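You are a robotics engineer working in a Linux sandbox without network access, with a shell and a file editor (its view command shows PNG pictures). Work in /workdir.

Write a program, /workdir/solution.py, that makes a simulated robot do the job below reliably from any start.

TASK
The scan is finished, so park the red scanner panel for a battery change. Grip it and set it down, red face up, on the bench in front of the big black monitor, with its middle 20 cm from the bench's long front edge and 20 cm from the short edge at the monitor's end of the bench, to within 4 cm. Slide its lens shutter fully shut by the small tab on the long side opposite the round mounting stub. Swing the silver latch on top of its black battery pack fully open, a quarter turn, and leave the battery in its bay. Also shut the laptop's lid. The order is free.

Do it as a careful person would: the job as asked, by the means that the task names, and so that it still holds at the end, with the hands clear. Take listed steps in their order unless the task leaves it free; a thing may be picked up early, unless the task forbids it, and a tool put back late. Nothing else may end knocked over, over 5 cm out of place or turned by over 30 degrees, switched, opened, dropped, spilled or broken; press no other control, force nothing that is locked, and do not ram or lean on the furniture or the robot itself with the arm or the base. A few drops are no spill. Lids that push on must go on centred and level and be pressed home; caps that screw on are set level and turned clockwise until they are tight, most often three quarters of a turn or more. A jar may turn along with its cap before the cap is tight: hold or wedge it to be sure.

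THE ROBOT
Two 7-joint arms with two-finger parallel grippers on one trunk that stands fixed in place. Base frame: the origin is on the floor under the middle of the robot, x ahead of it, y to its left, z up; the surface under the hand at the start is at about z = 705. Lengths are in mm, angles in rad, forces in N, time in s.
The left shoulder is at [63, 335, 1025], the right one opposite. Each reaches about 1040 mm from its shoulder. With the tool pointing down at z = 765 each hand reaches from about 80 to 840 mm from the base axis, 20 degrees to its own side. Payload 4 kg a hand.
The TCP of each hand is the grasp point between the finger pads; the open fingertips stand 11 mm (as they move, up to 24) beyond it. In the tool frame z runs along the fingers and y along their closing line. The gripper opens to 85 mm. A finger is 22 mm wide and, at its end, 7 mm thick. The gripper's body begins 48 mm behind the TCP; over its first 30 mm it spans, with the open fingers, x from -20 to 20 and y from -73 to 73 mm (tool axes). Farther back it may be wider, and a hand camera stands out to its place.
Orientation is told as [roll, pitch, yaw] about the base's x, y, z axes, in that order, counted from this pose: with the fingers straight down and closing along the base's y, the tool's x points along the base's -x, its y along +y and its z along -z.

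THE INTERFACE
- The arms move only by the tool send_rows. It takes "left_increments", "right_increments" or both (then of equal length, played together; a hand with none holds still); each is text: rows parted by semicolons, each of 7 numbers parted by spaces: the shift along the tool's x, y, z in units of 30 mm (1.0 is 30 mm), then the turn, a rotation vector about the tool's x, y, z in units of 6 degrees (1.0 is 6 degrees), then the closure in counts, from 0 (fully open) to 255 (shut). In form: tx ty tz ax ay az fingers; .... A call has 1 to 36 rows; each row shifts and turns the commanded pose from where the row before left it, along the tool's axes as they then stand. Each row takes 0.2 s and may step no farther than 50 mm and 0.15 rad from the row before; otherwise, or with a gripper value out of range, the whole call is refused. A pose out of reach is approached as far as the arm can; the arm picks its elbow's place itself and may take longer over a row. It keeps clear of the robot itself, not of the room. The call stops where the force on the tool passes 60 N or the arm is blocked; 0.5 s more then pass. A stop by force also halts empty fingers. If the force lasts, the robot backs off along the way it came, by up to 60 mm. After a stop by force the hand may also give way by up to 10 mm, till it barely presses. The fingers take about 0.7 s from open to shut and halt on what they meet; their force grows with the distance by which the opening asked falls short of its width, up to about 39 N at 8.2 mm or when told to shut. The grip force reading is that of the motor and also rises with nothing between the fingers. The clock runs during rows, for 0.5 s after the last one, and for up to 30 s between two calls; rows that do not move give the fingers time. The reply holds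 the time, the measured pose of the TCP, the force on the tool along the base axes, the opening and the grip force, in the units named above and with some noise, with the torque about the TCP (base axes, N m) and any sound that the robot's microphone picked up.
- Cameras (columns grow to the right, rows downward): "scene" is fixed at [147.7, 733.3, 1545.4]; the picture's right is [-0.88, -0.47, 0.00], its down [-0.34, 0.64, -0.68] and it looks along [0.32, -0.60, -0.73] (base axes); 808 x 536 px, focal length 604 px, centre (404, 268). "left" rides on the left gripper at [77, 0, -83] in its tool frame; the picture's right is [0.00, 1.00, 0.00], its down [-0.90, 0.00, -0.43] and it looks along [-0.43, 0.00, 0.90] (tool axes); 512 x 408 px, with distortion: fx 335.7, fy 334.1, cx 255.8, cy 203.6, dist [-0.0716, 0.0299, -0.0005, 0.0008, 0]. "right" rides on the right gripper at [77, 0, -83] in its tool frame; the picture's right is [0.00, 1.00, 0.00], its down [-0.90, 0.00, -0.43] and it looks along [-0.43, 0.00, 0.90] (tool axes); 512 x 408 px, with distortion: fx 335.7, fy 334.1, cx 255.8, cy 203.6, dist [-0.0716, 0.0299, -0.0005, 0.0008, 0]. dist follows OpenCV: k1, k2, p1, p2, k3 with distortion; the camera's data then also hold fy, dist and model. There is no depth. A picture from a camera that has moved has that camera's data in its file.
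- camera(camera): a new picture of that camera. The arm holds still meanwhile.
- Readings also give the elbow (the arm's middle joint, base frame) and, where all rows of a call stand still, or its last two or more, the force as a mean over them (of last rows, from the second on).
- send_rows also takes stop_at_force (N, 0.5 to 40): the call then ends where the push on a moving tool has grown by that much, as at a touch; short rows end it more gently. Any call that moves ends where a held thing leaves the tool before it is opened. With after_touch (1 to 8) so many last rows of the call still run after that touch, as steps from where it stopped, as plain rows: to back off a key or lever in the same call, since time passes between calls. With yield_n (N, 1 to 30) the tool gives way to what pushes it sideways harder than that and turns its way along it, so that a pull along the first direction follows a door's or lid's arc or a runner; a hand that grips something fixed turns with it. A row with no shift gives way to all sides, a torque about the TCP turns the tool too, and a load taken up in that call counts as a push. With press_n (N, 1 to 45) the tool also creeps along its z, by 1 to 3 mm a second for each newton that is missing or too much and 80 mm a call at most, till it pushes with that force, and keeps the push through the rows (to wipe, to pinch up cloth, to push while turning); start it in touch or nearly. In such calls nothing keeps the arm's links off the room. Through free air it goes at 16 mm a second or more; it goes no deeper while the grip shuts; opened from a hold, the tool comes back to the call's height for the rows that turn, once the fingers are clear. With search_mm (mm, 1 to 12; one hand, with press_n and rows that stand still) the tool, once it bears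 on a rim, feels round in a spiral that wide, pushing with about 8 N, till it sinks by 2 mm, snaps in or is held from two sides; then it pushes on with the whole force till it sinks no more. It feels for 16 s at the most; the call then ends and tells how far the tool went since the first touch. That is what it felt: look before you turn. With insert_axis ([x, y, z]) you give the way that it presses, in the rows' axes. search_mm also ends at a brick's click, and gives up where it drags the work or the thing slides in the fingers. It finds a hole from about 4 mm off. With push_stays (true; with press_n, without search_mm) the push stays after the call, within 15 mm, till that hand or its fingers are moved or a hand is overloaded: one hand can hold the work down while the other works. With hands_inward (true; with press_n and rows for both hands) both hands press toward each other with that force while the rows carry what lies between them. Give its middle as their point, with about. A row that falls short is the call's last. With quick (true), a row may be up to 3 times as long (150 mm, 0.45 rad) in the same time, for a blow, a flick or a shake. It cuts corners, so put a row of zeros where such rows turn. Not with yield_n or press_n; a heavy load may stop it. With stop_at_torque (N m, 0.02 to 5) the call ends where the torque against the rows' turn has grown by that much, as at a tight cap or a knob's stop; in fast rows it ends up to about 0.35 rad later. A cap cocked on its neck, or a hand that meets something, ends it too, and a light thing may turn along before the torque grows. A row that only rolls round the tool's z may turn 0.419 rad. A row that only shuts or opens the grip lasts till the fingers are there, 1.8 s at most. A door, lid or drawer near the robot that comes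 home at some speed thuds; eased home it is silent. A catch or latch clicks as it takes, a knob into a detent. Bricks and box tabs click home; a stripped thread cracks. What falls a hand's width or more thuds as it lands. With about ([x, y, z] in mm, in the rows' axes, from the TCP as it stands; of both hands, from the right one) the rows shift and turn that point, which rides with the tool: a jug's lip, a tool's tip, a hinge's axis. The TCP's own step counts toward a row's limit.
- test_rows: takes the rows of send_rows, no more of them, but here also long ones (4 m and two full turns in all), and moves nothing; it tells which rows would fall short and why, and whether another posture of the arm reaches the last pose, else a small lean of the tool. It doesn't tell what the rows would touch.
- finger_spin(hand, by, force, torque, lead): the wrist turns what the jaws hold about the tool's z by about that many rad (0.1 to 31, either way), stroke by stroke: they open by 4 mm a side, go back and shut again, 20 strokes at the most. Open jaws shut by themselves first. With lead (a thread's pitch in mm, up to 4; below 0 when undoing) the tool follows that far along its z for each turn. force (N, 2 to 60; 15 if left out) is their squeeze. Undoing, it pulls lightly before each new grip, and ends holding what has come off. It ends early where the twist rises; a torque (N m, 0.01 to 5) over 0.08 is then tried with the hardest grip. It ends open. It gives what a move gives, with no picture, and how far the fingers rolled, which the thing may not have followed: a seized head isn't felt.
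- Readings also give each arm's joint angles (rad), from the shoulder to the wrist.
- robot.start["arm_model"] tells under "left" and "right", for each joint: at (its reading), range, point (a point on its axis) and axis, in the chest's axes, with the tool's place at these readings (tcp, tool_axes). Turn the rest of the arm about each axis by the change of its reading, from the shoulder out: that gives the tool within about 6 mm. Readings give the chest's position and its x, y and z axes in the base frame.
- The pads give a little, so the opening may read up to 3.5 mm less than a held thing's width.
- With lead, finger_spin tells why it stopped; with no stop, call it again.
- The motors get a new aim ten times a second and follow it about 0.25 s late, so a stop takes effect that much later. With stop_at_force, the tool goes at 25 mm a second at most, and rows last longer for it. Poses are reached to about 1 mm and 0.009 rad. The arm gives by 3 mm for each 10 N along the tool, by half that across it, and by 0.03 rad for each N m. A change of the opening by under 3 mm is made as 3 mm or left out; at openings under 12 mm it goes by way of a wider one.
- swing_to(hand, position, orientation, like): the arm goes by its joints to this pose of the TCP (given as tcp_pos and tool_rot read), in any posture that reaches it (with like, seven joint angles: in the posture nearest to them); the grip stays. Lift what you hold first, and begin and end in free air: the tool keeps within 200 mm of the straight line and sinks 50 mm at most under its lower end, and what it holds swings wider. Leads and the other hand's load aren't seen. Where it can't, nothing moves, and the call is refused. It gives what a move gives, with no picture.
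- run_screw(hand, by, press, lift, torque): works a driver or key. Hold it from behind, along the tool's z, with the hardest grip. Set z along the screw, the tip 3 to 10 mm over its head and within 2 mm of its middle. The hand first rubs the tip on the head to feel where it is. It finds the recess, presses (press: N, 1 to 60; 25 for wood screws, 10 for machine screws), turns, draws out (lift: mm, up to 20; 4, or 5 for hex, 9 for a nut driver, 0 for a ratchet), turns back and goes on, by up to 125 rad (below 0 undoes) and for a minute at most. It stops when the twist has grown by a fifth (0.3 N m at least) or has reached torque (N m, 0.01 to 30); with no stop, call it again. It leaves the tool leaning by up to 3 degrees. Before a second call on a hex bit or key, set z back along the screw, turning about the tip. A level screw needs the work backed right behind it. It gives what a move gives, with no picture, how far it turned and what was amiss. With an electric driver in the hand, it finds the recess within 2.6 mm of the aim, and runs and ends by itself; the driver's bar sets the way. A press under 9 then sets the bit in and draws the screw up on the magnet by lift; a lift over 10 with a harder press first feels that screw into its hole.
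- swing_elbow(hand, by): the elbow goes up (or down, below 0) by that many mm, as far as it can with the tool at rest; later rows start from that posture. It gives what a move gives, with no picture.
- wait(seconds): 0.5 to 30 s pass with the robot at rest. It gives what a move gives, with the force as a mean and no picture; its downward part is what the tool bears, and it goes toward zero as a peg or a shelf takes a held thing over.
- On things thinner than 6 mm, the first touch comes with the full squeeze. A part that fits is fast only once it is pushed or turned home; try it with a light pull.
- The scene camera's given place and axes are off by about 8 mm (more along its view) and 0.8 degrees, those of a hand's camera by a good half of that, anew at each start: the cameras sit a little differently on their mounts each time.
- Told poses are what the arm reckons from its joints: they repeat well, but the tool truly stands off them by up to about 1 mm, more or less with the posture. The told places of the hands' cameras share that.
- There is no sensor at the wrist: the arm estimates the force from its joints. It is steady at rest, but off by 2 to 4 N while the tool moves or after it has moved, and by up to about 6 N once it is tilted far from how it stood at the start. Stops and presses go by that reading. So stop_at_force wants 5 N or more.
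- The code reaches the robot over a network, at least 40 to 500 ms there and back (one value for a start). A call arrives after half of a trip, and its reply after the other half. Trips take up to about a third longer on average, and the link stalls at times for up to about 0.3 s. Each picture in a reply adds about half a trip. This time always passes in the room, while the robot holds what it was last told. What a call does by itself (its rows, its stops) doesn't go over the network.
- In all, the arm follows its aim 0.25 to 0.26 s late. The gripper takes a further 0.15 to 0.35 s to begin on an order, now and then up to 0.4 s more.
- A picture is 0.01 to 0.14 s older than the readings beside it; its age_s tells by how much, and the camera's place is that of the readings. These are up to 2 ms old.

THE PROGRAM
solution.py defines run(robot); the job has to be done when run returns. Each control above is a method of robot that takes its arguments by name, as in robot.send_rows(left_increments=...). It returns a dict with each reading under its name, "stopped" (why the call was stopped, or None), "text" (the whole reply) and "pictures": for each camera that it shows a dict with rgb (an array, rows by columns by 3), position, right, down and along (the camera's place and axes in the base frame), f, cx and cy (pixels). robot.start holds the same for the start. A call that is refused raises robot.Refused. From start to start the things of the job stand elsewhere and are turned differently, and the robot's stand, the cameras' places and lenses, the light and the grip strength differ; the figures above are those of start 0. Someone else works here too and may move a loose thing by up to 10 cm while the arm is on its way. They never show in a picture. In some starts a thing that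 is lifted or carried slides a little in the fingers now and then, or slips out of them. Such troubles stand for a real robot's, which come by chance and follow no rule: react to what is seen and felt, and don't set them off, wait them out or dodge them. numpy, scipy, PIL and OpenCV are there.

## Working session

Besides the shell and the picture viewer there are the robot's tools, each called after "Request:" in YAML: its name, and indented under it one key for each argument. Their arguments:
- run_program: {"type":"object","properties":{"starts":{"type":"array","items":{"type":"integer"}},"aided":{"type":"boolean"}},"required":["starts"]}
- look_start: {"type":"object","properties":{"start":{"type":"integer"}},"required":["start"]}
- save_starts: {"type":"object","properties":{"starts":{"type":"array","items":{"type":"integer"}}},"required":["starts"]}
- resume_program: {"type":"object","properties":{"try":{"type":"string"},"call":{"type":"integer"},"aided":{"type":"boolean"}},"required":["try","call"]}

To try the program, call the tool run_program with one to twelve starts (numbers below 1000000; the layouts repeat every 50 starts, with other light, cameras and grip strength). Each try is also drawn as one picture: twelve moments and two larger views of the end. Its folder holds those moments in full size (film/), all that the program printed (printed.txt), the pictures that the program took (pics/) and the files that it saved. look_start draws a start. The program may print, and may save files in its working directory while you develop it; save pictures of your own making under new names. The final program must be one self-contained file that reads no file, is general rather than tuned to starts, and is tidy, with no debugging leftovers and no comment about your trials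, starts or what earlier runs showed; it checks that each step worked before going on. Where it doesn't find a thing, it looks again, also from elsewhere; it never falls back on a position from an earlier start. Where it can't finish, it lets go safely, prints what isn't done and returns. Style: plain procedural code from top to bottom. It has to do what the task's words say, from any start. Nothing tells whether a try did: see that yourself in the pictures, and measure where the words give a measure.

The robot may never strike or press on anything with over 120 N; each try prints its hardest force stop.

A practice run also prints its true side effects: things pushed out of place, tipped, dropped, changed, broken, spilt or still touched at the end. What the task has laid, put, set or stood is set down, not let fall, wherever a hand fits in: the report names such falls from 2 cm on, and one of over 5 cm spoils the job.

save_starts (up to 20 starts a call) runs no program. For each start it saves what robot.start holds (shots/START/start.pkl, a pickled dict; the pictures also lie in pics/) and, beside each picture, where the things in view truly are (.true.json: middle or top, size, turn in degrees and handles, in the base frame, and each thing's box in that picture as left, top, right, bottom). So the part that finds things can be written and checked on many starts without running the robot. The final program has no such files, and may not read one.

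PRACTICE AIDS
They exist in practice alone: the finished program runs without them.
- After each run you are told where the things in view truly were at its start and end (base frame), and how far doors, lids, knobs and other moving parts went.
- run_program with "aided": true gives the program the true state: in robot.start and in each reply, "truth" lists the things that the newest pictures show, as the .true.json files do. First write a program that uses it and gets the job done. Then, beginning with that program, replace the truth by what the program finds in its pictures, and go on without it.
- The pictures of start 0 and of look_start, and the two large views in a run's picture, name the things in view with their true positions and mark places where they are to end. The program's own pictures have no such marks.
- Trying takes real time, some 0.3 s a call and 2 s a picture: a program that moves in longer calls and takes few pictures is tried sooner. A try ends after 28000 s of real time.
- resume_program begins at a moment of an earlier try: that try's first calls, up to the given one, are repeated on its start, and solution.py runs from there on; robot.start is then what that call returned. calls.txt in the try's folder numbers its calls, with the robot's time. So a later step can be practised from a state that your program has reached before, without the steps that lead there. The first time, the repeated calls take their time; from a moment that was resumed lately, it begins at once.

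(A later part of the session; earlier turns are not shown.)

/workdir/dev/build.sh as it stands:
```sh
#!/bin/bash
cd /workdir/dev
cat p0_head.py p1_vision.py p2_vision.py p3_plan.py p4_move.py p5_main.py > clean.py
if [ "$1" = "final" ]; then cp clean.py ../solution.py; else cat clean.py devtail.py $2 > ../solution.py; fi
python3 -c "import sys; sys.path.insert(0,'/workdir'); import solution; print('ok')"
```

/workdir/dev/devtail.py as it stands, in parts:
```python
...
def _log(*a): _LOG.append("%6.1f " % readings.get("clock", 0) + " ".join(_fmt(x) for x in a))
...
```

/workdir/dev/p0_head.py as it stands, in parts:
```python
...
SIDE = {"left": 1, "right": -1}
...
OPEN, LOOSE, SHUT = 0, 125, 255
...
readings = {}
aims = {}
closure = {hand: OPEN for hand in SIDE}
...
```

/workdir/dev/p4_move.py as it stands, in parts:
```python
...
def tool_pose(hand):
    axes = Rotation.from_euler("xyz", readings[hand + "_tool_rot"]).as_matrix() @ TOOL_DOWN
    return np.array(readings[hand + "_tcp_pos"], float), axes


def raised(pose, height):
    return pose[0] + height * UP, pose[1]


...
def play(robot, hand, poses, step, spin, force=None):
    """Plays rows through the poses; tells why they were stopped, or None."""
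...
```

```bash
cd /workdir && for s in 4 7 10; do echo "=== $s"; cut -c1-230 runs/009_start$s/log.txt | tail -n +12; done
```

```text
=== 4
  29.2   swing right [415.7, -195.0, 935.6] [-0.002, -0.073, 1.562] F[-1.1, -0.1, 1.4] T[-0.08, -0.09, -0.09] w85.0 q[ 0.3  0.3  0.   1.9 -0.1  0.9 -1.8]   
  29.2   test every row is in reach
  29.2 clock: 29.2 | left_tcp_pos: [289.8, 599.4, 1169.6] | left_tool_rot: [-0.001, -0.002, -2.269] | left_ft_force: [0.5, -0.2, -0.4] | left_torque: [0.13, 0.13, 0.04] | left_gripper_width: 85.0 | left_grip_force: 0.0 | left_join
  29.2   camera 2 right truth [417. -88. 755.] 90.0 0 [34.  0. 75.]
  29.2     fit_mount [ 0.553  4.307  6.511 -0.025 -0.03  -0.003]
  29.2     fit_panel [417.7 -88.   89.6]
  32.4   send_ right [416.6, -188.5, 845.0] [0.0, -0.073, 1.562] F[0.1, 0.0, 0.3] T[0.04, -0.37, 0.19] w85.0 q[ 0.3  0.5  0.   2.  -0.1  0.6 -1.8]   
  35.6   send_ right [417.2, -184.2, 780.5] [-0.002, -0.073, 1.562] F[0.7, -0.4, 0.7] T[-0.01, 0.1, 0.29] w85.0 q[ 0.3  0.6 -0.   2.1 -0.1  0.4 -1.8] 6  
  37.9   send_ right [416.8, -181.5, 735.8] [-0.002, -0.073, 1.562] F[0.2, 1.3, 0.2] T[-0.26, -0.18, 0.05] w85.0 q[ 0.3  0.7 -0.   2.1 -0.2  0.3 -1.8] 8  
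  39.9   send_ right [416.7, -181.4, 735.9] [-0.002, -0.073, 1.562] F[0.2, 1.3, 0.2] T[-0.27, -0.18, 0.04] w43.3 q[ 0.3  0.7 -0.   2.1 -0.2  0.3 -1.8]   
  41.6   send_ right [417.2, -179.9, 736.8] [0.0, -0.227, 1.562] F[0.5, 2.0, 2.0] T[-0.03, -0.1, 0.11] w43.3 q[ 0.   0.7 -0.3  2.1 -0.2  0.2 -1.6]   
  43.4   send_ right [415.7, -179.5, 736.9] [0.007, -0.225, 1.564] F[-1.1, 1.8, 8.0] T[-0.29, 0.57, 0.37] w37.1 q[ 0.   0.7 -0.3  2.1 -0.2  0.2 -1.6]   
  45.4   send_ right [417.3, -182.5, 762.4] [-0.004, -0.164, 1.565] F[-0.4, 0.5, -20.6] T[-2.28, -0.3, 0.21] w37.4 q[ 0.1  0.7 -0.2  2.1 -0.2  0.3 -1.7]   
  45.4         off [ 0.2 -1.9 -5.7] [-0.063 -0.004  0.   ] ([418.0, -90.0, 769.0], 89.0, 6, [704.0, 833.0])
  47.0   wait right [417.0, -181.2, 762.1] [-0.004, -0.166, 1.567] F[-1.2, 0.1, -19.1] T[-2.24, -0.32, 0.21] w37.4 q[ 0.1  0.7 -0.2  2.1 -0.2  0.3 -1.7]   
  47.0         off [-0.1 -0.6 -6. ] [-0.061 -0.004  0.002] ([418.0, -89.0, 769.0], 89.0, 6, [705.0, 833.0])
  48.6   wait right [416.9, -181.1, 762.2] [-0.002, -0.166, 1.567] F[-0.7, -0.2, -19.3] T[-2.06, -0.48, 0.05] w37.4 q[ 0.1  0.7 -0.2  2.1 -0.2  0.3 -1.7]   
  48.6         off [-0.2 -0.5 -5.9] [-0.061 -0.002  0.003] ([418.0, -89.0, 768.0], 89.0, 6, [704.0, 833.0])
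  50.3   wait right [417.3, -181.3, 762.0] [-0.005, -0.164, 1.565] F[0.8, -0.2, -22.2] T[-2.36, -0.49, -0.1] w37.4 q[ 0.2  0.7 -0.2  2.1 -0.2  0.3 -1.7]   
  50.3         off [ 0.2 -0.7 -6.1] [-0.063 -0.005  0.   ] ([418.0, -89.0, 769.0], 89.0, 6, [705.0, 832.0])
  51.9   wait right [416.9, -181.0, 762.2] [-0.004, -0.166, 1.565] F[-0.3, 0.7, -20.6] T[-2.38, -0.42, 0.14] w37.4 q[ 0.1  0.7 -0.2  2.1 -0.2  0.3 -1.7]   
  51.9         off [-0.2 -0.4 -5.9] [-0.061 -0.004  0.   ] ([418.0, -89.0, 768.0], 89.0, 6, [704.0, 832.0])
  55.0   send_ right [384.5, -86.5, 766.2] [0.002, -0.227, 1.562] F[-0.2, -0.1, -20.8] T[-2.21, -0.4, 0.08] w37.4 q[ 0.5  0.6 -0.   2.1 -0.6  0.3 -1.5]   
  55.0         off [ 0.  -2.1 -1.9] [ 0.     0.002 -0.003] ([385.0, 5.0, 778.0], 89.0, 3, [723.0, 834.0])
  58.5   send_ right [384.7, 11.6, 767.7] [-0.007, -0.227, 1.571] F[0.4, -2.2, -20.6] T[-1.86, -0.37, 0.02] w37.4 q[ 0.8  0.7  0.1  1.9 -0.6  0.4 -1.7]   
  58.5         off [ 0.  -0.6 -0.4] [ 0.    -0.007  0.002] ([385.0, 103.0, 780.0], 90.0, 3, [723.0, 836.0])
  61.9   send_ right [385.8, 108.3, 767.9] [-0.005, -0.223, 1.569] F[-0.4, -0.2, -20.6] T[-2.16, -0.45, 0.18] w37.4 q[ 1.   0.8  0.2  1.7 -0.6  0.6 -1.9]   
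  61.9         off [ 1.  -0.5 -0.2] [-0.004 -0.005 -0.001] ([387.0, 200.0, 779.0], 90.0, 3, [722.0, 836.0])
  64.5   send_ right [406.1, 198.1, 749.1] [0.012, -0.222, 1.567] F[0.6, -0.6, -17.8] T[-1.92, -0.49, 0.1] w37.4 q[ 1.1  1.   0.3  1.4 -0.6  0.7 -2.1]   
  64.5         off [ -3.9  -7.3 -19. ] [-0.005  0.012 -0.001] ([407.0, 290.0, 761.0], 90.0, 3, [705.0, 817.0])
  64.5         off [ -3.9  -7.3 -19. ] [-0.005  0.012 -0.001] ([407.0, 290.0, 760.0], 90.0, 3, [705.0, 816.0])
  66.3   wait right [405.3, 199.1, 752.6] [0.019, -0.208, 1.566] F[0.8, -0.2, -15.6] T[-1.76, 0.04, 0.13] w37.4 q[ 1.1  1.   0.3  1.3 -0.5  0.8 -2.1]   
  66.3         off [ -4.7  -6.3 -15.5] [-0.019  0.019 -0.001] ([406.0, 291.0, 762.0], 90.0, 4, [705.0, 820.0])
  67.9   wait right [406.2, 198.2, 749.0] [0.022, -0.223, 1.568] F[-1.9, -0.4, -15.7] T[-0.68, -1.16, 0.48] w37.4 q[ 1.   1.   0.3  1.3 -0.6  0.7 -2.1]   
  67.9         off [ -3.8  -7.2 -19.1] [-0.004  0.021  0.002] ([406.0, 290.0, 760.0], 90.0, 3, [705.0, 815.0])
  71.2   send_ right [410.5, 204.7, 739.5] [0.013, -0.274, 1.579] F[0.5, -5.4, -9.5] T[-0.44, 0.68, 1.05] w37.4 q[ 1.   1.   0.2  1.4 -0.6  0.7 -2. ]   
  71.2         off [ 0.5 -0.7  3.4] [0.047 0.013 0.011] ([409.0, 296.0, 755.0], 91.0, 0, [705.0, 805.0])
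  72.8   wait right [410.5, 204.7, 739.5] [0.013, -0.274, 1.579] F[0.3, -5.5, -9.7] T[-0.46, 0.41, 0.99] w37.4 q[ 1.   1.   0.2  1.4 -0.6  0.7 -2. ]   
  72.8         off [ 0.5 -0.7  3.4] [0.047 0.013 0.011] ([409.0, 296.0, 755.0], 91.0, 0, [705.0, 805.0])
  74.5   wait right [410.6, 204.9, 740.0] [0.011, -0.272, 1.581] F[-0.3, -6.3, -9.4] T[-0.37, 0.71, 0.96] w37.4 q[ 1.   1.   0.2  1.4 -0.6  0.7 -2. ]   
  74.5         off [ 0.6 -0.5  3.9] [0.045 0.011 0.013] ([410.0, 296.0, 755.0], 91.0, 0, [705.0, 805.0])
  76.1   wait right [410.4, 204.9, 739.9] [0.009, -0.273, 1.579] F[-1.5, -5.6, -11.5] T[-0.44, -0.8, 0.05] w37.4 q[ 1.   1.   0.2  1.4 -0.6  0.7 -2. ]   
  76.1         off [ 0.4 -0.5  3.8] [0.046 0.009 0.01 ] ([410.0, 296.0, 755.0], 91.0, 0, [705.0, 805.0])
  79.3   send_ right [409.5, 204.5, 735.3] [0.0, -0.225, 1.573] F[-0.2, 0.2, 0.9] T[-0.01, -0.08, 0.28] w85.0 q[ 1.1  1.   0.3  1.3 -0.6  0.7 -2.1]   
  79.3         off [-0.5 -0.9 -0.8] [-0.002 -0.     0.002] ([410.0, 299.0, 755.0], 91.0, 0, [705.0, 804.0])
  81.0   wait right [409.6, 204.7, 735.3] [0.0, -0.225, 1.573] F[-0.2, 0.3, 0.8] T[-0.02, -0.08, 0.28] w85.0 q[ 1.1  1.   0.3  1.3 -0.6  0.7 -2.1]   
  81.0         off [-0.4 -0.7 -0.8] [-0.002 -0.     0.002] ([410.0, 299.0, 755.0], 91.0, 0, [705.0, 804.0])
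  82.6   wait right [409.6, 204.8, 735.4] [0.0, -0.225, 1.573] F[-0.1, 0.3, 0.8] T[-0.02, -0.07, 0.27] w85.0 q[ 1.1  1.   0.3  1.3 -0.6  0.7 -2.1]   
  82.6         off [-0.4 -0.6 -0.7] [-0.002 -0.     0.002] ([410.0, 299.0, 755.0], 91.0, 0, [705.0, 804.0])
  85.1   send_ right [409.3, 203.7, 905.4] [-0.002, -0.225, 1.574] F[0.2, 0.1, -0.4] T[-0.06, -0.17, -0.04] w85.0 q[ 1.1  0.8  0.4  1.2 -0.5  1.1 -2.2]   
  92.8   send_ right [410.2, 281.2, 830.0] [0.0, -0.108, 1.571] F[0.1, -0.8, 1.2] T[0.12, -0.17, -0.01] w85.0 q[ 1.1  1.1  0.4  0.8 -0.4  1.2 -2.4] 8  
  98.1   send_ right [409.3, 325.8, 784.9] [-0.002, -0.04, 1.571] F[1.1, -0.9, 3.9] T[0.37, -0.01, 0.15] w85.4 q[ 1.1  1.5  0.4  0.  -0.5  1.6 -2.6] 8  
  98.1 None
 100.3   send_ right [407.7, 322.2, 834.1] [-0.011, -0.044, 1.571] F[-0.3, -1.0, -0.6] T[0.2, -0.17, 0.01] w85.0 q[ 1.1  1.4  0.6  0.  -0.6  1.7 -2.6]   
=== 7
  25.6     fit_panel [ 440.7 -296.    76.8]
  30.1   send_ right [417.4, -393.6, 845.4] [0.003, -0.071, 1.34] F[0.2, -2.2, 0.3] T[0.3, 0.1, 0.2] w85.1 q[-0.2  0.4 -0.   2.1 -0.1  0.6 -1.5]   
  33.6   send_ right [418.4, -390.1, 780.7] [0.002, -0.071, 1.339] F[0.6, -2.4, 0.9] T[0.29, -0.07, 0.08] w85.1 q[-0.2  0.6 -0.   2.1 -0.1  0.4 -1.4] 6  
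  36.3   send_ right [419.7, -386.7, 735.7] [0.002, -0.071, 1.339] F[2.0, -1.9, 1.7] T[0.24, 0.19, 0.17] w85.1 q[-0.2  0.7 -0.   2.1 -0.2  0.3 -1.4] 8  
  38.5   send_ right [419.4, -386.8, 735.7] [0.002, -0.071, 1.339] F[2.1, -1.8, 1.8] T[0.23, 0.19, 0.17] w44.2 q[-0.2  0.7 -0.   2.1 -0.2  0.3 -1.4]   
  40.6   send_ right [419.7, -386.5, 736.4] [-0.002, -0.225, 1.342] F[2.8, -2.7, 2.7] T[0.26, 0.42, 0.15] w44.2 q[-0.5  0.7 -0.2  2.1 -0.2  0.3 -1.3]   
  42.6   send_ right [418.3, -386.2, 736.3] [-0.001, -0.228, 1.339] F[-1.0, -3.7, 1.4] T[0.48, 0.34, 0.21] w37.8 q[-0.5  0.7 -0.2  2.1 -0.2  0.3 -1.3]   
  44.9   send_ right [418.4, -386.3, 762.6] [0.005, -0.182, 1.332] F[1.0, 1.1, -16.0] T[-1.44, 0.71, -0.18] w37.8 q[-0.5  0.7 -0.2  2.1 -0.1  0.4 -1.4]   
  44.9         off [-1.2 -0.1 -5.5] [-0.043  0.015 -0.007] ([441.0, -296.0, 767.0], 76.0, 6, [704.0, 830.0])
  47.2   wait right [419.2, -386.1, 762.8] [0.004, -0.181, 1.335] F[0.0, 1.2, -16.4] T[-1.36, 0.6, -0.1] w37.8 q[-0.5  0.7 -0.2  2.1 -0.1  0.4 -1.4]   
  47.2         off [-0.4  0.1 -5.3] [-0.044  0.014 -0.005] ([441.0, -296.0, 767.0], 76.0, 6, [704.0, 830.0])
  49.6   wait right [419.2, -386.2, 762.8] [0.004, -0.181, 1.335] F[0.2, 0.9, -16.3] T[-1.33, 0.62, -0.1] w37.8 q[-0.5  0.7 -0.2  2.1 -0.1  0.4 -1.4]   
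  49.6         off [-0.4 -0.  -5.3] [-0.044  0.014 -0.005] ([441.0, -296.0, 767.0], 76.0, 6, [704.0, 830.0])
  51.9   wait right [419.2, -386.2, 762.9] [0.004, -0.181, 1.335] F[0.1, 1.1, -16.3] T[-1.36, 0.59, -0.12] w37.8 q[-0.5  0.7 -0.2  2.1 -0.1  0.4 -1.4]   
  51.9         off [-0.4 -0.  -5.2] [-0.044  0.014 -0.005] ([441.0, -296.0, 767.0], 76.0, 6, [704.0, 830.0])
  54.3   wait right [419.2, -386.2, 762.9] [0.004, -0.181, 1.335] F[0.3, 0.9, -16.3] T[-1.37, 0.62, -0.12] w37.8 q[-0.5  0.7 -0.2  2.1 -0.1  0.4 -1.4]   
  54.3         off [-0.4 -0.  -5.2] [-0.044  0.014 -0.005] ([441.0, -296.0, 767.0], 76.0, 6, [704.0, 830.0])
  58.7   send_ right [468.9, -230.6, 769.9] [-0.012, -0.206, 1.389] F[1.5, -7.4, -9.8] T[-0.24, 0.59, 0.06] w37.8 q[-0.   0.7 -0.2  2.  -0.2  0.4 -1.6]   
  58.7         off [ 0.1 -2.   1.8] [-0.023 -0.008 -0.008] ([485.0, -138.0, 768.0], 80.0, 7, [704.0, 832.0])
  63.3   send_ right [474.2, -71.1, 767.7] [0.006, -0.229, 1.447] F[1.4, -7.4, -13.2] T[-0.48, -0.36, -0.11] w37.8 q[ 0.4  0.7 -0.1  1.8 -0.3  0.5 -1.8]   
  63.3         off [ 0.  -3.5 -0.4] [ 0.003  0.006 -0.005] ([486.0, 21.0, 767.0], 83.0, 6, [704.0, 830.0])
  68.0   send_ right [478.7, 90.2, 767.8] [0.005, -0.234, 1.506] F[0.3, -8.5, -8.3] T[-0.04, 0.6, 0.44] w37.8 q[ 0.7  0.9 -0.   1.5 -0.3  0.6 -2.1]   
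  68.0         off [-0.9 -3.5 -0.3] [ 0.007  0.004 -0.005] ([485.0, 183.0, 767.0], 86.0, 6, [704.0, 829.0])
  72.6   send_ right [509.5, 249.6, 765.6] [0.004, -0.246, 1.578] F[0.5, -9.0, -7.9] T[0.57, 0.12, 0.55] w37.8 q[ 0.9  1.2  0.   0.8 -0.2  1.  -2.3]   
  72.6         off [-0.5 -5.8 -2.5] [0.019 0.004 0.008] ([509.0, 343.0, 767.0], 91.0, 6, [704.0, 829.0])
  72.6         off [-0.5 -5.8 -2.5] [0.019 0.004 0.008] ([509.0, 343.0, 766.0], 91.0, 6, [704.0, 828.0])
  75.5   wait right [509.2, 249.9, 765.9] [0.0, -0.244, 1.576] F[-0.4, -9.0, -8.2] T[0.41, -0.63, -0.1] w37.8 q[ 0.9  1.2  0.   0.8 -0.2  1.  -2.3]   
  75.5         off [-0.8 -5.5 -2.2] [0.017 0.    0.005] ([509.0, 343.0, 766.0], 90.0, 6, [704.0, 829.0])
  77.8   wait right [509.0, 250.4, 767.2] [-0.002, -0.237, 1.576] F[1.7, -6.9, -6.8] T[-0.02, 0.32, 0.05] w37.8 q[ 0.9  1.2  0.   0.8 -0.2  1.  -2.3]   
  77.8         off [-1.  -5.  -0.9] [ 0.01  -0.002  0.005] ([508.0, 343.0, 766.0], 90.0, 6, [704.0, 828.0])
  81.8   send_ right [509.8, 249.9, 747.4] [-0.005, -0.248, 1.578] F[-3.3, -15.6, 5.3] T[0.34, -0.05, 0.17] w37.8 q[ 0.9  1.2  0.   0.8 -0.2  1.  -2.3]   
  81.8         off [-0.2 -5.5 11.3] [ 0.021 -0.005  0.006] ([509.0, 342.0, 755.0], 91.0, 0, [705.0, 804.0])
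  84.2   wait right [509.8, 250.1, 747.3] [-0.005, -0.248, 1.579] F[-3.3, -15.1, 5.2] T[0.33, -0.06, 0.11] w37.8 q[ 0.9  1.2  0.   0.8 -0.2  1.  -2.3]   
  84.2         off [-0.2 -5.3 11.2] [ 0.021 -0.005  0.007] ([509.0, 342.0, 755.0], 91.0, 0, [705.0, 804.0])
  86.5   wait right [509.8, 250.3, 747.2] [-0.007, -0.248, 1.579] F[-4.0, -15.2, 5.9] T[0.27, -0.24, 0.29] w37.8 q[ 0.9  1.2  0.   0.8 -0.2  1.  -2.3]   
  86.5         off [-0.2 -5.1 11.1] [ 0.021 -0.007  0.007] ([509.0, 342.0, 755.0], 91.0, 0, [705.0, 804.0])
  88.9   wait right [509.9, 250.5, 747.3] [-0.007, -0.248, 1.579] F[-3.5, -14.6, 5.1] T[0.34, -0.19, 0.18] w37.8 q[ 0.9  1.2  0.   0.8 -0.2  1.  -2.3]   
  88.9         off [-0.1 -4.9 11.2] [ 0.021 -0.007  0.007] ([509.0, 342.0, 755.0], 91.0, 0, [705.0, 804.0])
  92.9   send_ right [509.0, 250.4, 747.1] [-0.009, -0.258, 1.582] F[0.4, -1.6, 4.0] T[0.1, -0.05, -0.11] w85.1 q[ 0.9  1.2  0.   0.8 -0.2  0.9 -2.3]   
  92.9         off [-1. -5. 11.] [ 0.031 -0.009  0.009] ([509.0, 341.0, 755.0], 90.0, 0, [705.0, 804.0])
  95.3   wait right [509.0, 250.4, 747.1] [-0.009, -0.258, 1.582] F[0.4, -1.5, 4.1] T[0.07, -0.05, -0.11] w85.1 q[ 0.9  1.2  0.   0.8 -0.2  0.9 -2.3]   
  95.3         off [-1. -5. 11.] [ 0.031 -0.009  0.009] ([509.0, 341.0, 755.0], 90.0, 0, [705.0, 804.0])
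  97.7   wait right [509.0, 250.4, 747.1] [-0.009, -0.258, 1.582] F[0.5, -1.6, 4.0] T[0.09, -0.04, -0.1] w85.1 q[ 0.9  1.2  0.   0.8 -0.2  0.9 -2.3]   
  97.7         off [-1. -5. 11.] [ 0.031 -0.009  0.009] ([509.0, 341.0, 755.0], 90.0, 0, [705.0, 804.0])
 100.8   send_ right [509.4, 254.2, 894.4] [-0.003, -0.225, 1.571] F[2.0, -2.6, 1.8] T[0.23, 0.23, -0.04] w85.1 q[ 0.9  1.1  0.1  0.6 -0.2  1.3 -2.4]   
 105.4   send_ right [508.2, 290.2, 860.0] [-0.002, -0.175, 1.571] F[0.8, -2.3, 0.0] T[0.38, 0.0, 0.03] w85.1 q[ 0.9  1.4  0.2  0.  -0.3  1.6 -2.5] 8  
 107.1   send_ right [506.1, 293.3, 856.3] [-0.012, -0.169, 1.571] F[4.4, -2.5, 0.0] T[0.34, 0.53, 0.39] w85.1 q[ 0.9  1.4  0.2  0.  -0.3  1.6 -2.5] 8  
 107.1 None
 109.5   send_ right [505.5, 283.5, 903.9] [-0.018, -0.177, 1.571] F[0.6, -0.8, -0.7] T[0.06, 0.05, -0.2] w85.1 q[ 0.9  1.3  0.4  0.  -0.4  1.7 -2.5]   
=== 10
  25.2   swing left [273.1, -354.4, 929.7] [0.316, 0.068, 3.066] F[1.1, -0.1, -0.5] T[0.22, 0.22, 0.12] w85.1 q[ 1.2  0.8  0.   1.  -0.1  1.  -1.1]   
  25.2   test every row is in reach
  25.2 clock: 25.2 | left_tcp_pos: [273.1, -354.4, 929.7] | left_tool_rot: [0.316, 0.068, 3.066] | left_ft_force: [1.1, -0.1, -0.5] | left_torque: [0.22, 0.22, 0.12] | left_gripper_width: 85.1 | left_grip_force: 0.2 | left_joint a
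  25.2   camera 2 left truth [ 372. -423.  755.] -6.0 0 [34.  0. 75.]
  25.2     fit_mount [ 2.772  3.965 -2.252 -0.003  0.172  0.296]
  25.2     fit_panel [ 372.4 -423.6   -5.5]
  28.2   send_ left [274.7, -380.3, 844.6] [0.316, 0.068, 3.066] F[-0.1, -0.2, 0.1] T[0.01, -0.04, 0.13] w85.1 q[ 1.3  1.   0.   1.  -0.1  0.9 -1.1]   
  31.7   send_ left [277.4, -400.3, 781.9] [0.316, 0.068, 3.066] F[-1.0, 1.8, -0.5] T[-0.13, -0.04, 0.29] w85.1 q[ 1.3  1.1  0.   0.9 -0.1  0.8 -1.1] 6  
  34.4   send_ left [278.7, -414.5, 739.8] [0.316, 0.068, 3.066] F[0.9, -0.1, 0.1] T[0.13, 0.22, 0.06] w85.1 q[ 1.3  1.2  0.   0.8 -0.1  0.8 -1.1] 8  
  36.6   send_ left [278.8, -414.5, 740.1] [0.316, 0.068, 3.066] F[1.0, -0.1, 0.0] T[0.13, 0.23, 0.06] w44.0 q[ 1.3  1.2  0.   0.8 -0.1  0.8 -1.1]   
  38.8   send_ left [279.3, -414.7, 739.8] [0.326, 0.211, 3.114] F[1.7, 1.0, -1.4] T[-0.06, 0.33, -0.02] w44.0 q[ 1.4  1.2  0.2  0.9 -0.   0.7 -1.3]   
  41.0   send_ left [279.7, -414.6, 740.3] [0.326, 0.215, 3.115] F[3.5, -0.3, -1.9] T[-0.72, 0.31, -0.38] w37.4 q[ 1.4  1.2  0.2  0.9 -0.   0.7 -1.3]   
  43.3   send_ left [278.4, -408.3, 746.0] [0.308, 0.197, 3.096] F[2.8, -3.9, -11.8] T[-0.64, 0.53, -0.74] w37.7 q[ 1.4  1.2  0.1  0.9 -0.   0.7 -1.2]   
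  43.3         off [ -0.9   6.2 -26.1] [ 0.014  0.018 -0.018] ([370.0, -419.0, 757.0], -7.0, 1, [705.0, 810.0])
  45.6   wait right [290.5, -600.4, 1169.8] [0.0, 0.0, 2.269] F[-0.6, -1.5, 0.4] T[0.22, -0.12, 0.11] w85.1 q[-1.   0.1 -0.1  1.4  0.   1.7 -0. ]   
  45.6         off [ -1.    6.3 -26.4] [ 0.014  0.016 -0.018] ([370.0, -419.0, 757.0], -7.0, 1, [705.0, 810.0])
  48.0   wait right [290.5, -600.4, 1169.8] [0.0, 0.0, 2.269] F[-0.7, -1.6, 0.2] T[0.22, -0.12, 0.09] w85.1 q[-1.   0.1 -0.1  1.4  0.   1.7 -0. ]   
  48.0         off [ -1.    6.3 -26.4] [ 0.014  0.016 -0.018] ([370.0, -419.0, 757.0], -7.0, 1, [705.0, 810.0])
  50.4   wait right [290.5, -600.4, 1169.8] [0.0, 0.0, 2.269] F[-0.4, -1.7, 0.3] T[0.23, -0.05, 0.11] w85.1 q[-1.   0.1 -0.1  1.4  0.   1.7 -0. ]   
  50.4         off [ -1.1   6.4 -26.4] [ 0.014  0.016 -0.018] ([370.0, -419.0, 757.0], -7.0, 1, [705.0, 810.0])
  52.9   wait right [290.5, -600.3, 1169.8] [0.0, 0.0, 2.269] F[-0.5, -1.6, 0.4] T[0.23, -0.11, 0.12] w85.1 q[-1.   0.1 -0.1  1.4  0.   1.7 -0. ]   
  52.9         off [ -1.1   6.4 -26.5] [ 0.014  0.016 -0.018] ([370.0, -419.0, 757.0], -7.0, 1, [705.0, 810.0])
  57.3   send_ left [299.1, -207.2, 767.9] [0.314, 0.152, 2.744] F[1.5, -3.8, -20.5] T[1.12, 1.97, -0.04] w37.7 q[ 0.9  0.8 -0.2  1.7  0.1  0.3 -0.7]   
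  57.3         off [-2.4  2.5 -4.2] [ 0.032  0.056 -0.001] ([380.0, -251.0, 768.0], -28.0, 7, [704.0, 833.0])
  62.2   send_ left [318.6, -6.3, 770.1] [0.323, 0.208, 2.381] F[-1.5, 0.1, -22.5] T[1.62, 1.44, 0.1] w37.7 q[ 0.3  0.8 -0.6  2.1  0.3  0.2 -0.2]   
  62.2         off [-3.6  1.5 -2. ] [0.004 0.006 0.003] ([380.0, -77.0, 777.0], -49.0, 4, [717.0, 836.0])
  67.8   send_ left [349.7, 184.0, 770.9] [0.319, 0.214, 2.012] F[0.7, -0.9, -22.8] T[2.23, 1.3, -0.04] w37.7 q[-0.5  0.9 -0.9  2.2  0.6  0.5  0.4]   
  67.8         off [-1.7 -0.7 -1.2] [ 0.003 -0.002  0.002] ([382.0, 98.0, 778.0], -70.0, 3, [720.0, 836.0])
  72.2   send_ left [408.1, 366.1, 771.4] [0.304, 0.216, 1.651] F[1.5, 0.5, -20.5] T[2.34, 0.44, -0.04] w37.7 q[-0.8  1.  -1.   1.8  0.7  1.1  1.1]   
  72.2         off [-1.9  0.6 -0.7] [ 0.001 -0.017  0.013] ([407.0, 273.0, 779.0], -91.0, 3, [722.0, 836.0])
  72.2         off [-1.9  0.6 -0.7] [ 0.001 -0.017  0.013] ([407.0, 273.0, 779.0], -91.0, 3, [722.0, 836.0])
  75.2   wait right [290.6, -600.0, 1170.0] [0.002, 0.002, 2.269] F[-1.1, -1.8, 1.4] T[0.25, -0.16, 0.11] w85.1 q[-1.   0.1 -0.1  1.4  0.   1.7 -0. ]   
  75.2         off [-1.9  0.1 -0.8] [ 0.    -0.01   0.006] ([407.0, 273.0, 778.0], -91.0, 3, [721.0, 836.0])
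  77.6   wait right [290.6, -599.9, 1170.0] [0.002, 0.002, 2.269] F[-1.2, -1.9, 1.3] T[0.25, -0.17, 0.08] w85.1 q[-1.   0.1 -0.1  1.4  0.   1.7 -0. ]   
  77.6         off [-2.   0.1 -0.8] [ 0.    -0.01   0.006] ([407.0, 273.0, 778.0], -91.0, 3, [721.0, 836.0])
  81.6   send_ left [409.3, 365.9, 742.1] [0.321, 0.274, 1.644] F[1.5, 4.5, -10.3] T[0.82, 0.56, 0.03] w37.7 q[-0.8  1.1 -1.   1.8  0.7  1.   1.1]   
  81.6         off [-0.7  0.4  2. ] [-0.058 -0.005  0.002] ([408.0, 274.0, 755.0], -91.0, 0, [705.0, 805.0])
  84.0   wait right [290.5, -599.9, 1170.1] [0.0, 0.002, 2.269] F[-1.1, -1.3, 0.3] T[0.2, -0.14, 0.07] w85.1 q[-1.   0.1 -0.1  1.4  0.   1.7 -0. ]   
  84.0         off [-0.7  0.4  2. ] [-0.058 -0.005  0.002] ([408.0, 274.0, 755.0], -91.0, 0, [705.0, 805.0])
  86.3   wait right [290.5, -599.9, 1170.1] [0.0, 0.002, 2.269] F[-1.3, -1.4, 0.4] T[0.21, -0.19, 0.08] w85.1 q[-1.   0.1 -0.1  1.4  0.   1.7 -0. ]   
  86.3         off [-0.7  0.3  2. ] [-0.058 -0.005  0.002] ([408.0, 274.0, 755.0], -91.0, 0, [705.0, 805.0])
  88.7   wait right [290.4, -599.9, 1170.1] [0.0, 0.002, 2.269] F[-1.1, -1.4, 0.3] T[0.21, -0.15, 0.08] w85.1 q[-1.   0.1 -0.1  1.4  0.   1.7 -0. ]   
  88.7         off [-0.6  0.3  2. ] [-0.058 -0.005  0.002] ([408.0, 274.0, 755.0], -91.0, 0, [705.0, 805.0])
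  92.7   send_ left [410.1, 365.3, 739.4] [0.323, 0.218, 1.647] F[1.4, 0.3, 0.8] T[0.15, 0.05, -0.13] w84.7 q[-0.8  1.1 -0.9  1.8  0.7  1.   1.1]   
  92.7         off [ 0.1 -0.2 -0.7] [-0.002  0.001  0.005] ([408.0, 274.0, 755.0], -91.0, 0, [705.0, 804.0])
  95.0   wait right [290.3, -600.1, 1170.0] [0.0, 0.002, 2.269] F[0.0, -0.7, 0.8] T[0.1, 0.03, 0.07] w85.1 q[-1.   0.1 -0.1  1.4  0.   1.7 -0. ]   
  95.0         off [-0.2 -0.4 -0.8] [-0.003  0.003  0.005] ([408.0, 274.0, 755.0], -91.0, 0, [705.0, 804.0])
  97.3   wait right [290.3, -600.1, 1170.0] [0.0, 0.002, 2.269] F[0.0, -0.7, 1.1] T[0.11, 0.0, 0.08] w85.1 q[-1.   0.1 -0.1  1.4  0.   1.7 -0. ]   
  97.3         off [-0.2 -0.4 -0.8] [-0.003  0.003  0.005] ([408.0, 274.0, 755.0], -91.0, 0, [705.0, 804.0])
 100.5   send_ left [409.2, 366.4, 905.4] [0.319, 0.218, 1.648] F[-0.9, 0.6, -0.2] T[0.02, -0.04, 0.12] w84.7 q[-0.9  0.8 -1.2  1.7  0.5  1.4  1.2]   
 108.5   send_ left [409.4, 289.4, 830.3] [0.15, 0.11, 1.599] F[-0.9, 0.9, 0.3] T[-0.01, 0.04, 0.04] w84.7 q[-0.7  0.8 -1.   2.   0.7  0.9  0.8] 8  
 114.2   send_ left [409.7, 243.8, 786.8] [0.04, 0.03, 1.58] F[0.3, 0.2, 2.9] T[0.04, 0.04, 0.09] w85.1 q[-0.4  0.8 -0.9  2.1  0.9  0.7  0.5] 8 stopped in row 24 (left hand): the force on the tool changed by as much as was asked; 
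 114.2 stopped in row 24 (left hand): the force on the tool changed by as much as was asked; the commanded pose now lies on the row's line, as far along as the tool got
 116.2   send_ left [409.1, 244.1, 904.2] [0.04, 0.03, 1.58] F[0.2, 0.6, -1.3] T[-0.04, 0.03, 0.1] w84.7 q[-0.6  0.6 -1.1  1.9  0.6  1.   0.8]   
```

```bash
cd /workdir && ls runs/ | tail -20; ls runs/009_start10 runs/009_start10/film; sed -n 1,40p runs/009_start10/calls.txt | cut -c1-250
```

```text
003_start4
004_start4
005_start4
006_start13
006_start17
006_start5
006_start7
007_start4
008_start10
008_start4
008_start7
009_start10
009_start4
009_start7
runs/009_start10:
calls.txt
film
film.png
log.pkl
log.txt
pics
printed.txt
solution.py

runs/009_start10/film:
00_0s.png
01_25s.png
02_39s.png
03_48s.png
04_53s.png
05_68s.png
06_73s.png
07_78s.png
08_84s.png
09_93s.png
10_98s.png
11_116s.png
1 8.6 s swing_to
2 12.8 s swing_to
3 13.2 s camera
4 19.3 s swing_to
5 19.6 s camera
6 25.2 s swing_to
7 25.6 s test_rows
8 25.9 s camera
9 28.2 s send_rows
10 31.7 s send_rows
11 34.4 s send_rows
12 36.6 s send_rows
13 38.8 s send_rows
14 41.0 s send_rows
15 43.3 s send_rows
16 43.7 s camera
17 45.6 s wait
18 46.0 s camera
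19 48.0 s wait
20 48.4 s camera
21 50.4 s wait
22 50.8 s camera
23 52.9 s wait
24 53.3 s camera
25 57.3 s send_rows
26 57.6 s camera
27 62.2 s send_rows
28 62.5 s camera
29 67.8 s send_rows
30 68.2 s camera
31 72.2 s send_rows
32 72.6 s camera
33 73.1 s camera
34 75.2 s wait
35 75.5 s camera
36 77.6 s wait
37 77.9 s camera
38 81.6 s send_rows
39 82.0 s camera
40 84.0 s wait
```

View /workdir/runs/009_start10/film/03_48s.png

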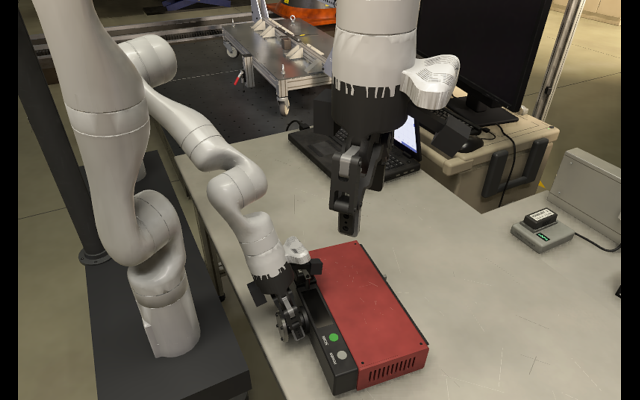

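View /workdir/runs/009_start7/film.png

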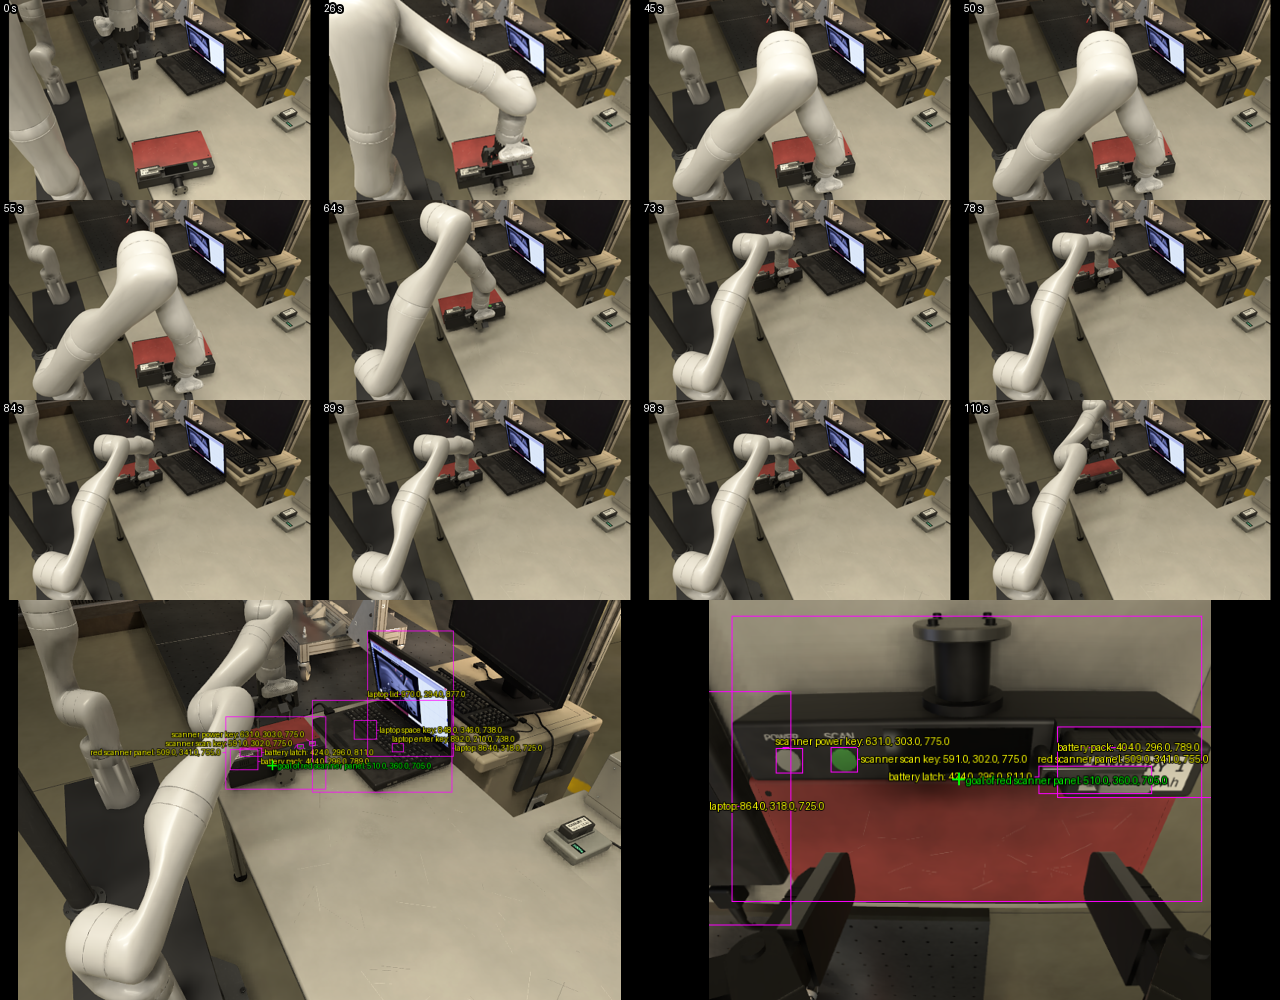

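```bash
cd /workdir/dev && cat > x2.py <<'EOF'
def _run(robot):
    readings.update(robot.start)
    hand='left'; closure[hand]=SHUT
    for h in SIDE: aims[h]=tool_pose(h)
    def tr():
        r=robot.r.camera(camera='scene'); P=[t for t in r['truth'] if t['name']=='red scanner panel']
        d=tool_pose(hand)[0]-aims[hand][0]; e=aims[hand][1]@Rotation.from_matrix(aims[hand][1].T@tool_pose(hand)[1]).as_rotvec()
        _log('        off',d.round(1),e.round(3),P and (P[0]['centre'],P[0]['yaw'],P[0]['tilt'],P[0]['foot_top_z']))
        _log('        ', [l for l in readings['text'].split('\n') if not l.startswith(('right','chest','left_t','left_f','left_g','clock'))])
    for i in range(5):
        play(robot,hand,[raised(aims[hand],16)],5,0.05); tr()
    for i in range(5):
        play(robot,hand,[raised(aims[hand],-16)],5,0.05); tr()
EOF
./build.sh dev x2.py
```

```text
ok
```

Request:
resume_program:
  try: "009_start10"
  call: 14
  aided: true

```text
start 10: the program ran to its end; ended at 63 s after 20 calls; force stops 0; side effects: scanner is still touched; picture: runs/010_start10/film.png
truly, at the start (base frame, mm): red scanner panel middle [372.0, -423.0, 755.0], turned -6.0 degrees; bench space in front of the monitor top [420.0, 280.0, 705.0], turned -90.0 degrees; lens shutter middle [499.0, -415.0, 742.0], slid to 34.0 (shut 0.0, open 34.0); battery latch middle [335.0, -334.0, 811.0], turned to 0.0 degrees (shut 0.0, open 90.0); laptop lid middle [870.0, 193.0, 877.0], turned to 75.0 degrees (shut 0.0, open 110.0); battery pack middle [337.0, -314.0, 789.0], turned -6.0 degrees
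truly, at the end (base frame, mm): red scanner panel middle [368.0, -417.0, 755.0], turned -7.0 degrees; bench space in front of the monitor top [420.0, 280.0, 705.0], turned -90.0 degrees; lens shutter middle [495.0, -411.0, 742.0], slid to 34.0 (shut 0.0, open 34.0); battery latch middle [333.0, -328.0, 811.0], turned to 0.0 degrees (shut 0.0, open 90.0); laptop lid middle [870.0, 193.0, 877.0], turned to 75.0 degrees (shut 0.0, open 110.0); scanner scan key middle [319.0, -494.0, 775.0], slid to -0.0 (shut 0.0, open 2.0); battery pack middle [336.0, -308.0, 789.0], turned -7.0 degrees; scanner power key middle [315.0, -534.0, 775.0], slid to -0.0 (shut 0.0, open 2.0)
truly, parts that move: lens shutter slides from 0 (shut) to 34 (open) mm: 34 at the start, 34 to 34 on the way, 34 at the end; battery latch turns from 0 (shut) to 90 (open) degrees: 0 at the start, 0 to 0 on the way, 0 at the end; laptop lid turns from 0 (shut) to 110 (open) degrees: 75 at the start, 75 to 75 on the way, 75 at the end; scanner power key slides from 0 (shut) to 2 (open) mm: -0 at the start, -0 to -0 on the way, -0 at the end; scanner scan key slides from 0 (shut) to 2 (open) mm: -0 at the start, -0 to -0 on the way, -0 at the end
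```

```bash
cd /workdir && cut -c1-400 runs/010_start10/log.txt
```

```text
  42.7   send_ left [279.1, -412.3, 742.9] [0.319, 0.206, 3.107] F[3.4, -5.4, -12.4] T[-0.04, 0.52, -0.53] w37.4 q[ 1.4  1.2  0.1  0.9 -0.   0.7 -1.2]   
  42.7         off [ -0.4   2.3 -13.7] [ 0.007  0.009 -0.007] ([371.0, -422.0, 756.0], -6.0, 1, [705.0, 807.0])
  42.7          ['left_joint angles: [1.375, 1.18, 0.145, 0.908, -0.04, 0.693, -1.25]', 'left_elbow: [140.9, -51.3, 1184.0]', "left joints allow a turn about the tool's z of: [4.887, -2.094]"]
  44.8   send_ left [278.5, -409.6, 745.4] [0.307, 0.199, 3.1] F[3.6, -5.7, -12.2] T[-0.37, 0.51, -0.41] w37.7 q[ 1.4  1.2  0.1  0.9 -0.   0.7 -1.2]   
  44.8         off [ -1.    5.  -27.2] [ 0.019  0.015 -0.011] ([370.0, -420.0, 757.0], -7.0, 1, [705.0, 809.0])
  44.8          ['left_joint angles: [1.37, 1.176, 0.14, 0.901, -0.042, 0.716, -1.241]', 'left_elbow: [142.9, -49.9, 1186.1]', "left joints allow a turn about the tool's z of: [4.712, -2.094]"]
  47.5   send_ left [277.2, -406.5, 745.5] [0.293, 0.202, 3.089] F[1.0, 0.0, -9.1] T[-0.51, -0.1, -0.03] w37.7 q[ 1.4  1.2  0.1  0.9 -0.   0.7 -1.2]  stopped in row 4 (left hand): the arm was blocked; the commanded pose is now the measured one 
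  47.5         off [0. 0. 0.] [0. 0. 0.] ([369.0, -418.0, 757.0], -7.0, 1, [705.0, 809.0])
  47.5          ['left_joint angles: [1.375, 1.175, 0.143, 0.901, -0.038, 0.73, -1.236]', 'left_elbow: [140.9, -50.2, 1186.2]', "left joints allow a turn about the tool's z of: [4.712, -2.094]", 'stops so far: 1', 'stopped in row 4 (left hand): the arm was blocked; the commanded pose is now the measured one']
  49.7   send_ left [277.4, -403.6, 750.1] [0.284, 0.185, 3.079] F[3.6, -5.5, -11.6] T[0.1, 0.65, -0.35] w37.7 q[ 1.4  1.2  0.1  0.9 -0.   0.8 -1.2]   
  49.7         off [  0.2   2.9 -11.4] [ 0.01   0.016 -0.008] ([369.0, -416.0, 760.0], -8.0, 2, [705.0, 814.0])
  49.7          ['left_joint angles: [1.358, 1.168, 0.124, 0.892, -0.045, 0.756, -1.211]', 'left_elbow: [147.0, -48.0, 1189.0]', "left joints allow a turn about the tool's z of: [4.712, -2.094]", 'stops so far: 1']
  51.8   send_ left [277.1, -399.3, 754.1] [0.271, 0.176, 3.068] F[1.7, -5.3, -13.0] T[-0.4, 0.42, -0.69] w37.7 q[ 1.4  1.2  0.1  0.9 -0.   0.8 -1.2]   
  51.8         off [ -0.1   7.2 -23.4] [ 0.023  0.025 -0.017] ([369.0, -413.0, 761.0], -8.0, 3, [705.0, 818.0])
  51.8          ['left_joint angles: [1.353, 1.161, 0.119, 0.89, -0.045, 0.782, -1.197]', 'left_elbow: [148.9, -45.9, 1192.1]', "left joints allow a turn about the tool's z of: [4.712, -2.094]", 'stops so far: 1']
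  53.9   send_ left [277.0, -401.6, 751.5] [0.274, 0.194, 3.081] F[1.6, 1.8, -8.7] T[-0.53, 0.09, -0.72] w37.7 q[ 1.4  1.2  0.1  0.9 -0.   0.8 -1.2]   
  53.9         off [ -0.2   4.9 -10. ] [ 0.019  0.007 -0.004] ([369.0, -414.0, 760.0], -8.0, 3, [705.0, 815.0])
  53.9          ['left_joint angles: [1.368, 1.166, 0.136, 0.894, -0.038, 0.766, -1.223]', 'left_elbow: [143.1, -48.0, 1190.1]', "left joints allow a turn about the tool's z of: [4.712, -2.094]", 'stops so far: 1']
  56.2   send_ left [276.7, -404.8, 746.2] [0.288, 0.203, 3.087] F[-4.7, 2.5, -6.0] T[0.45, -0.43, 0.45] w37.7 q[ 1.4  1.2  0.1  0.9 -0.   0.7 -1.2]   
  56.2         off [-0.5  1.7  0.7] [ 0.005 -0.001 -0.001] ([368.0, -416.0, 757.0], -7.0, 1, [705.0, 809.0])
  56.2          ['left_joint angles: [1.375, 1.173, 0.143, 0.901, -0.038, 0.737, -1.234]', 'left_elbow: [140.9, -50.0, 1187.0]', "left joints allow a turn about the tool's z of: [4.712, -2.094]", 'stops so far: 1']
  58.4   send_ left [276.1, -405.5, 742.3] [0.293, 0.201, 3.086] F[-6.2, 10.5, 9.3] T[1.0, 0.01, 0.1] w37.7 q[ 1.4  1.2  0.1  0.9 -0.   0.7 -1.2]   
  58.4         off [-1.1  1.  12.8] [ 0.     0.001 -0.003] ([368.0, -417.0, 755.0], -7.0, 0, [705.0, 804.0])
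  58.4          ['left_joint angles: [1.374, 1.178, 0.14, 0.904, -0.04, 0.724, -1.23]', 'left_elbow: [142.2, -49.9, 1185.1]', "left joints allow a turn about the tool's z of: [4.712, -2.094]", 'stops so far: 1']
  60.7   send_ left [276.7, -406.1, 740.8] [0.303, 0.204, 3.089] F[-8.2, 22.9, 26.6] T[0.4, 0.06, 0.14] w37.7 q[ 1.4  1.2  0.1  0.9 -0.   0.7 -1.2]   
  60.7         off [-0.5  0.4 27.3] [-0.01  -0.001 -0.002] ([368.0, -417.0, 755.0], -7.0, 0, [705.0, 805.0])
  60.7          ['left_joint angles: [1.374, 1.176, 0.14, 0.918, -0.042, 0.702, -1.232]', 'left_elbow: [141.0, -50.1, 1185.1]', "left joints allow a turn about the tool's z of: [4.712, -2.094]", 'stops so far: 1']
  62.8   send_ left [279.0, -409.0, 734.6] [0.312, 0.199, 3.094] F[-5.8, 24.0, 35.2] T[0.25, 0.29, 0.14] w38.1 q[ 1.4  1.2  0.1  0.9 -0.   0.7 -1.2]   
  62.8         off [ 1.8 -2.5 37.1] [-0.018  0.004  0.001] ([368.0, -417.0, 755.0], -7.0, 0, [705.0, 805.0])
  62.8          ['left_joint angles: [1.367, 1.192, 0.136, 0.906, -0.045, 0.691, -1.23]', 'left_elbow: [144.8, -51.9, 1180.0]', "left joints allow a turn about the tool's z of: [4.712, -2.094]", 'stops so far: 1']
```

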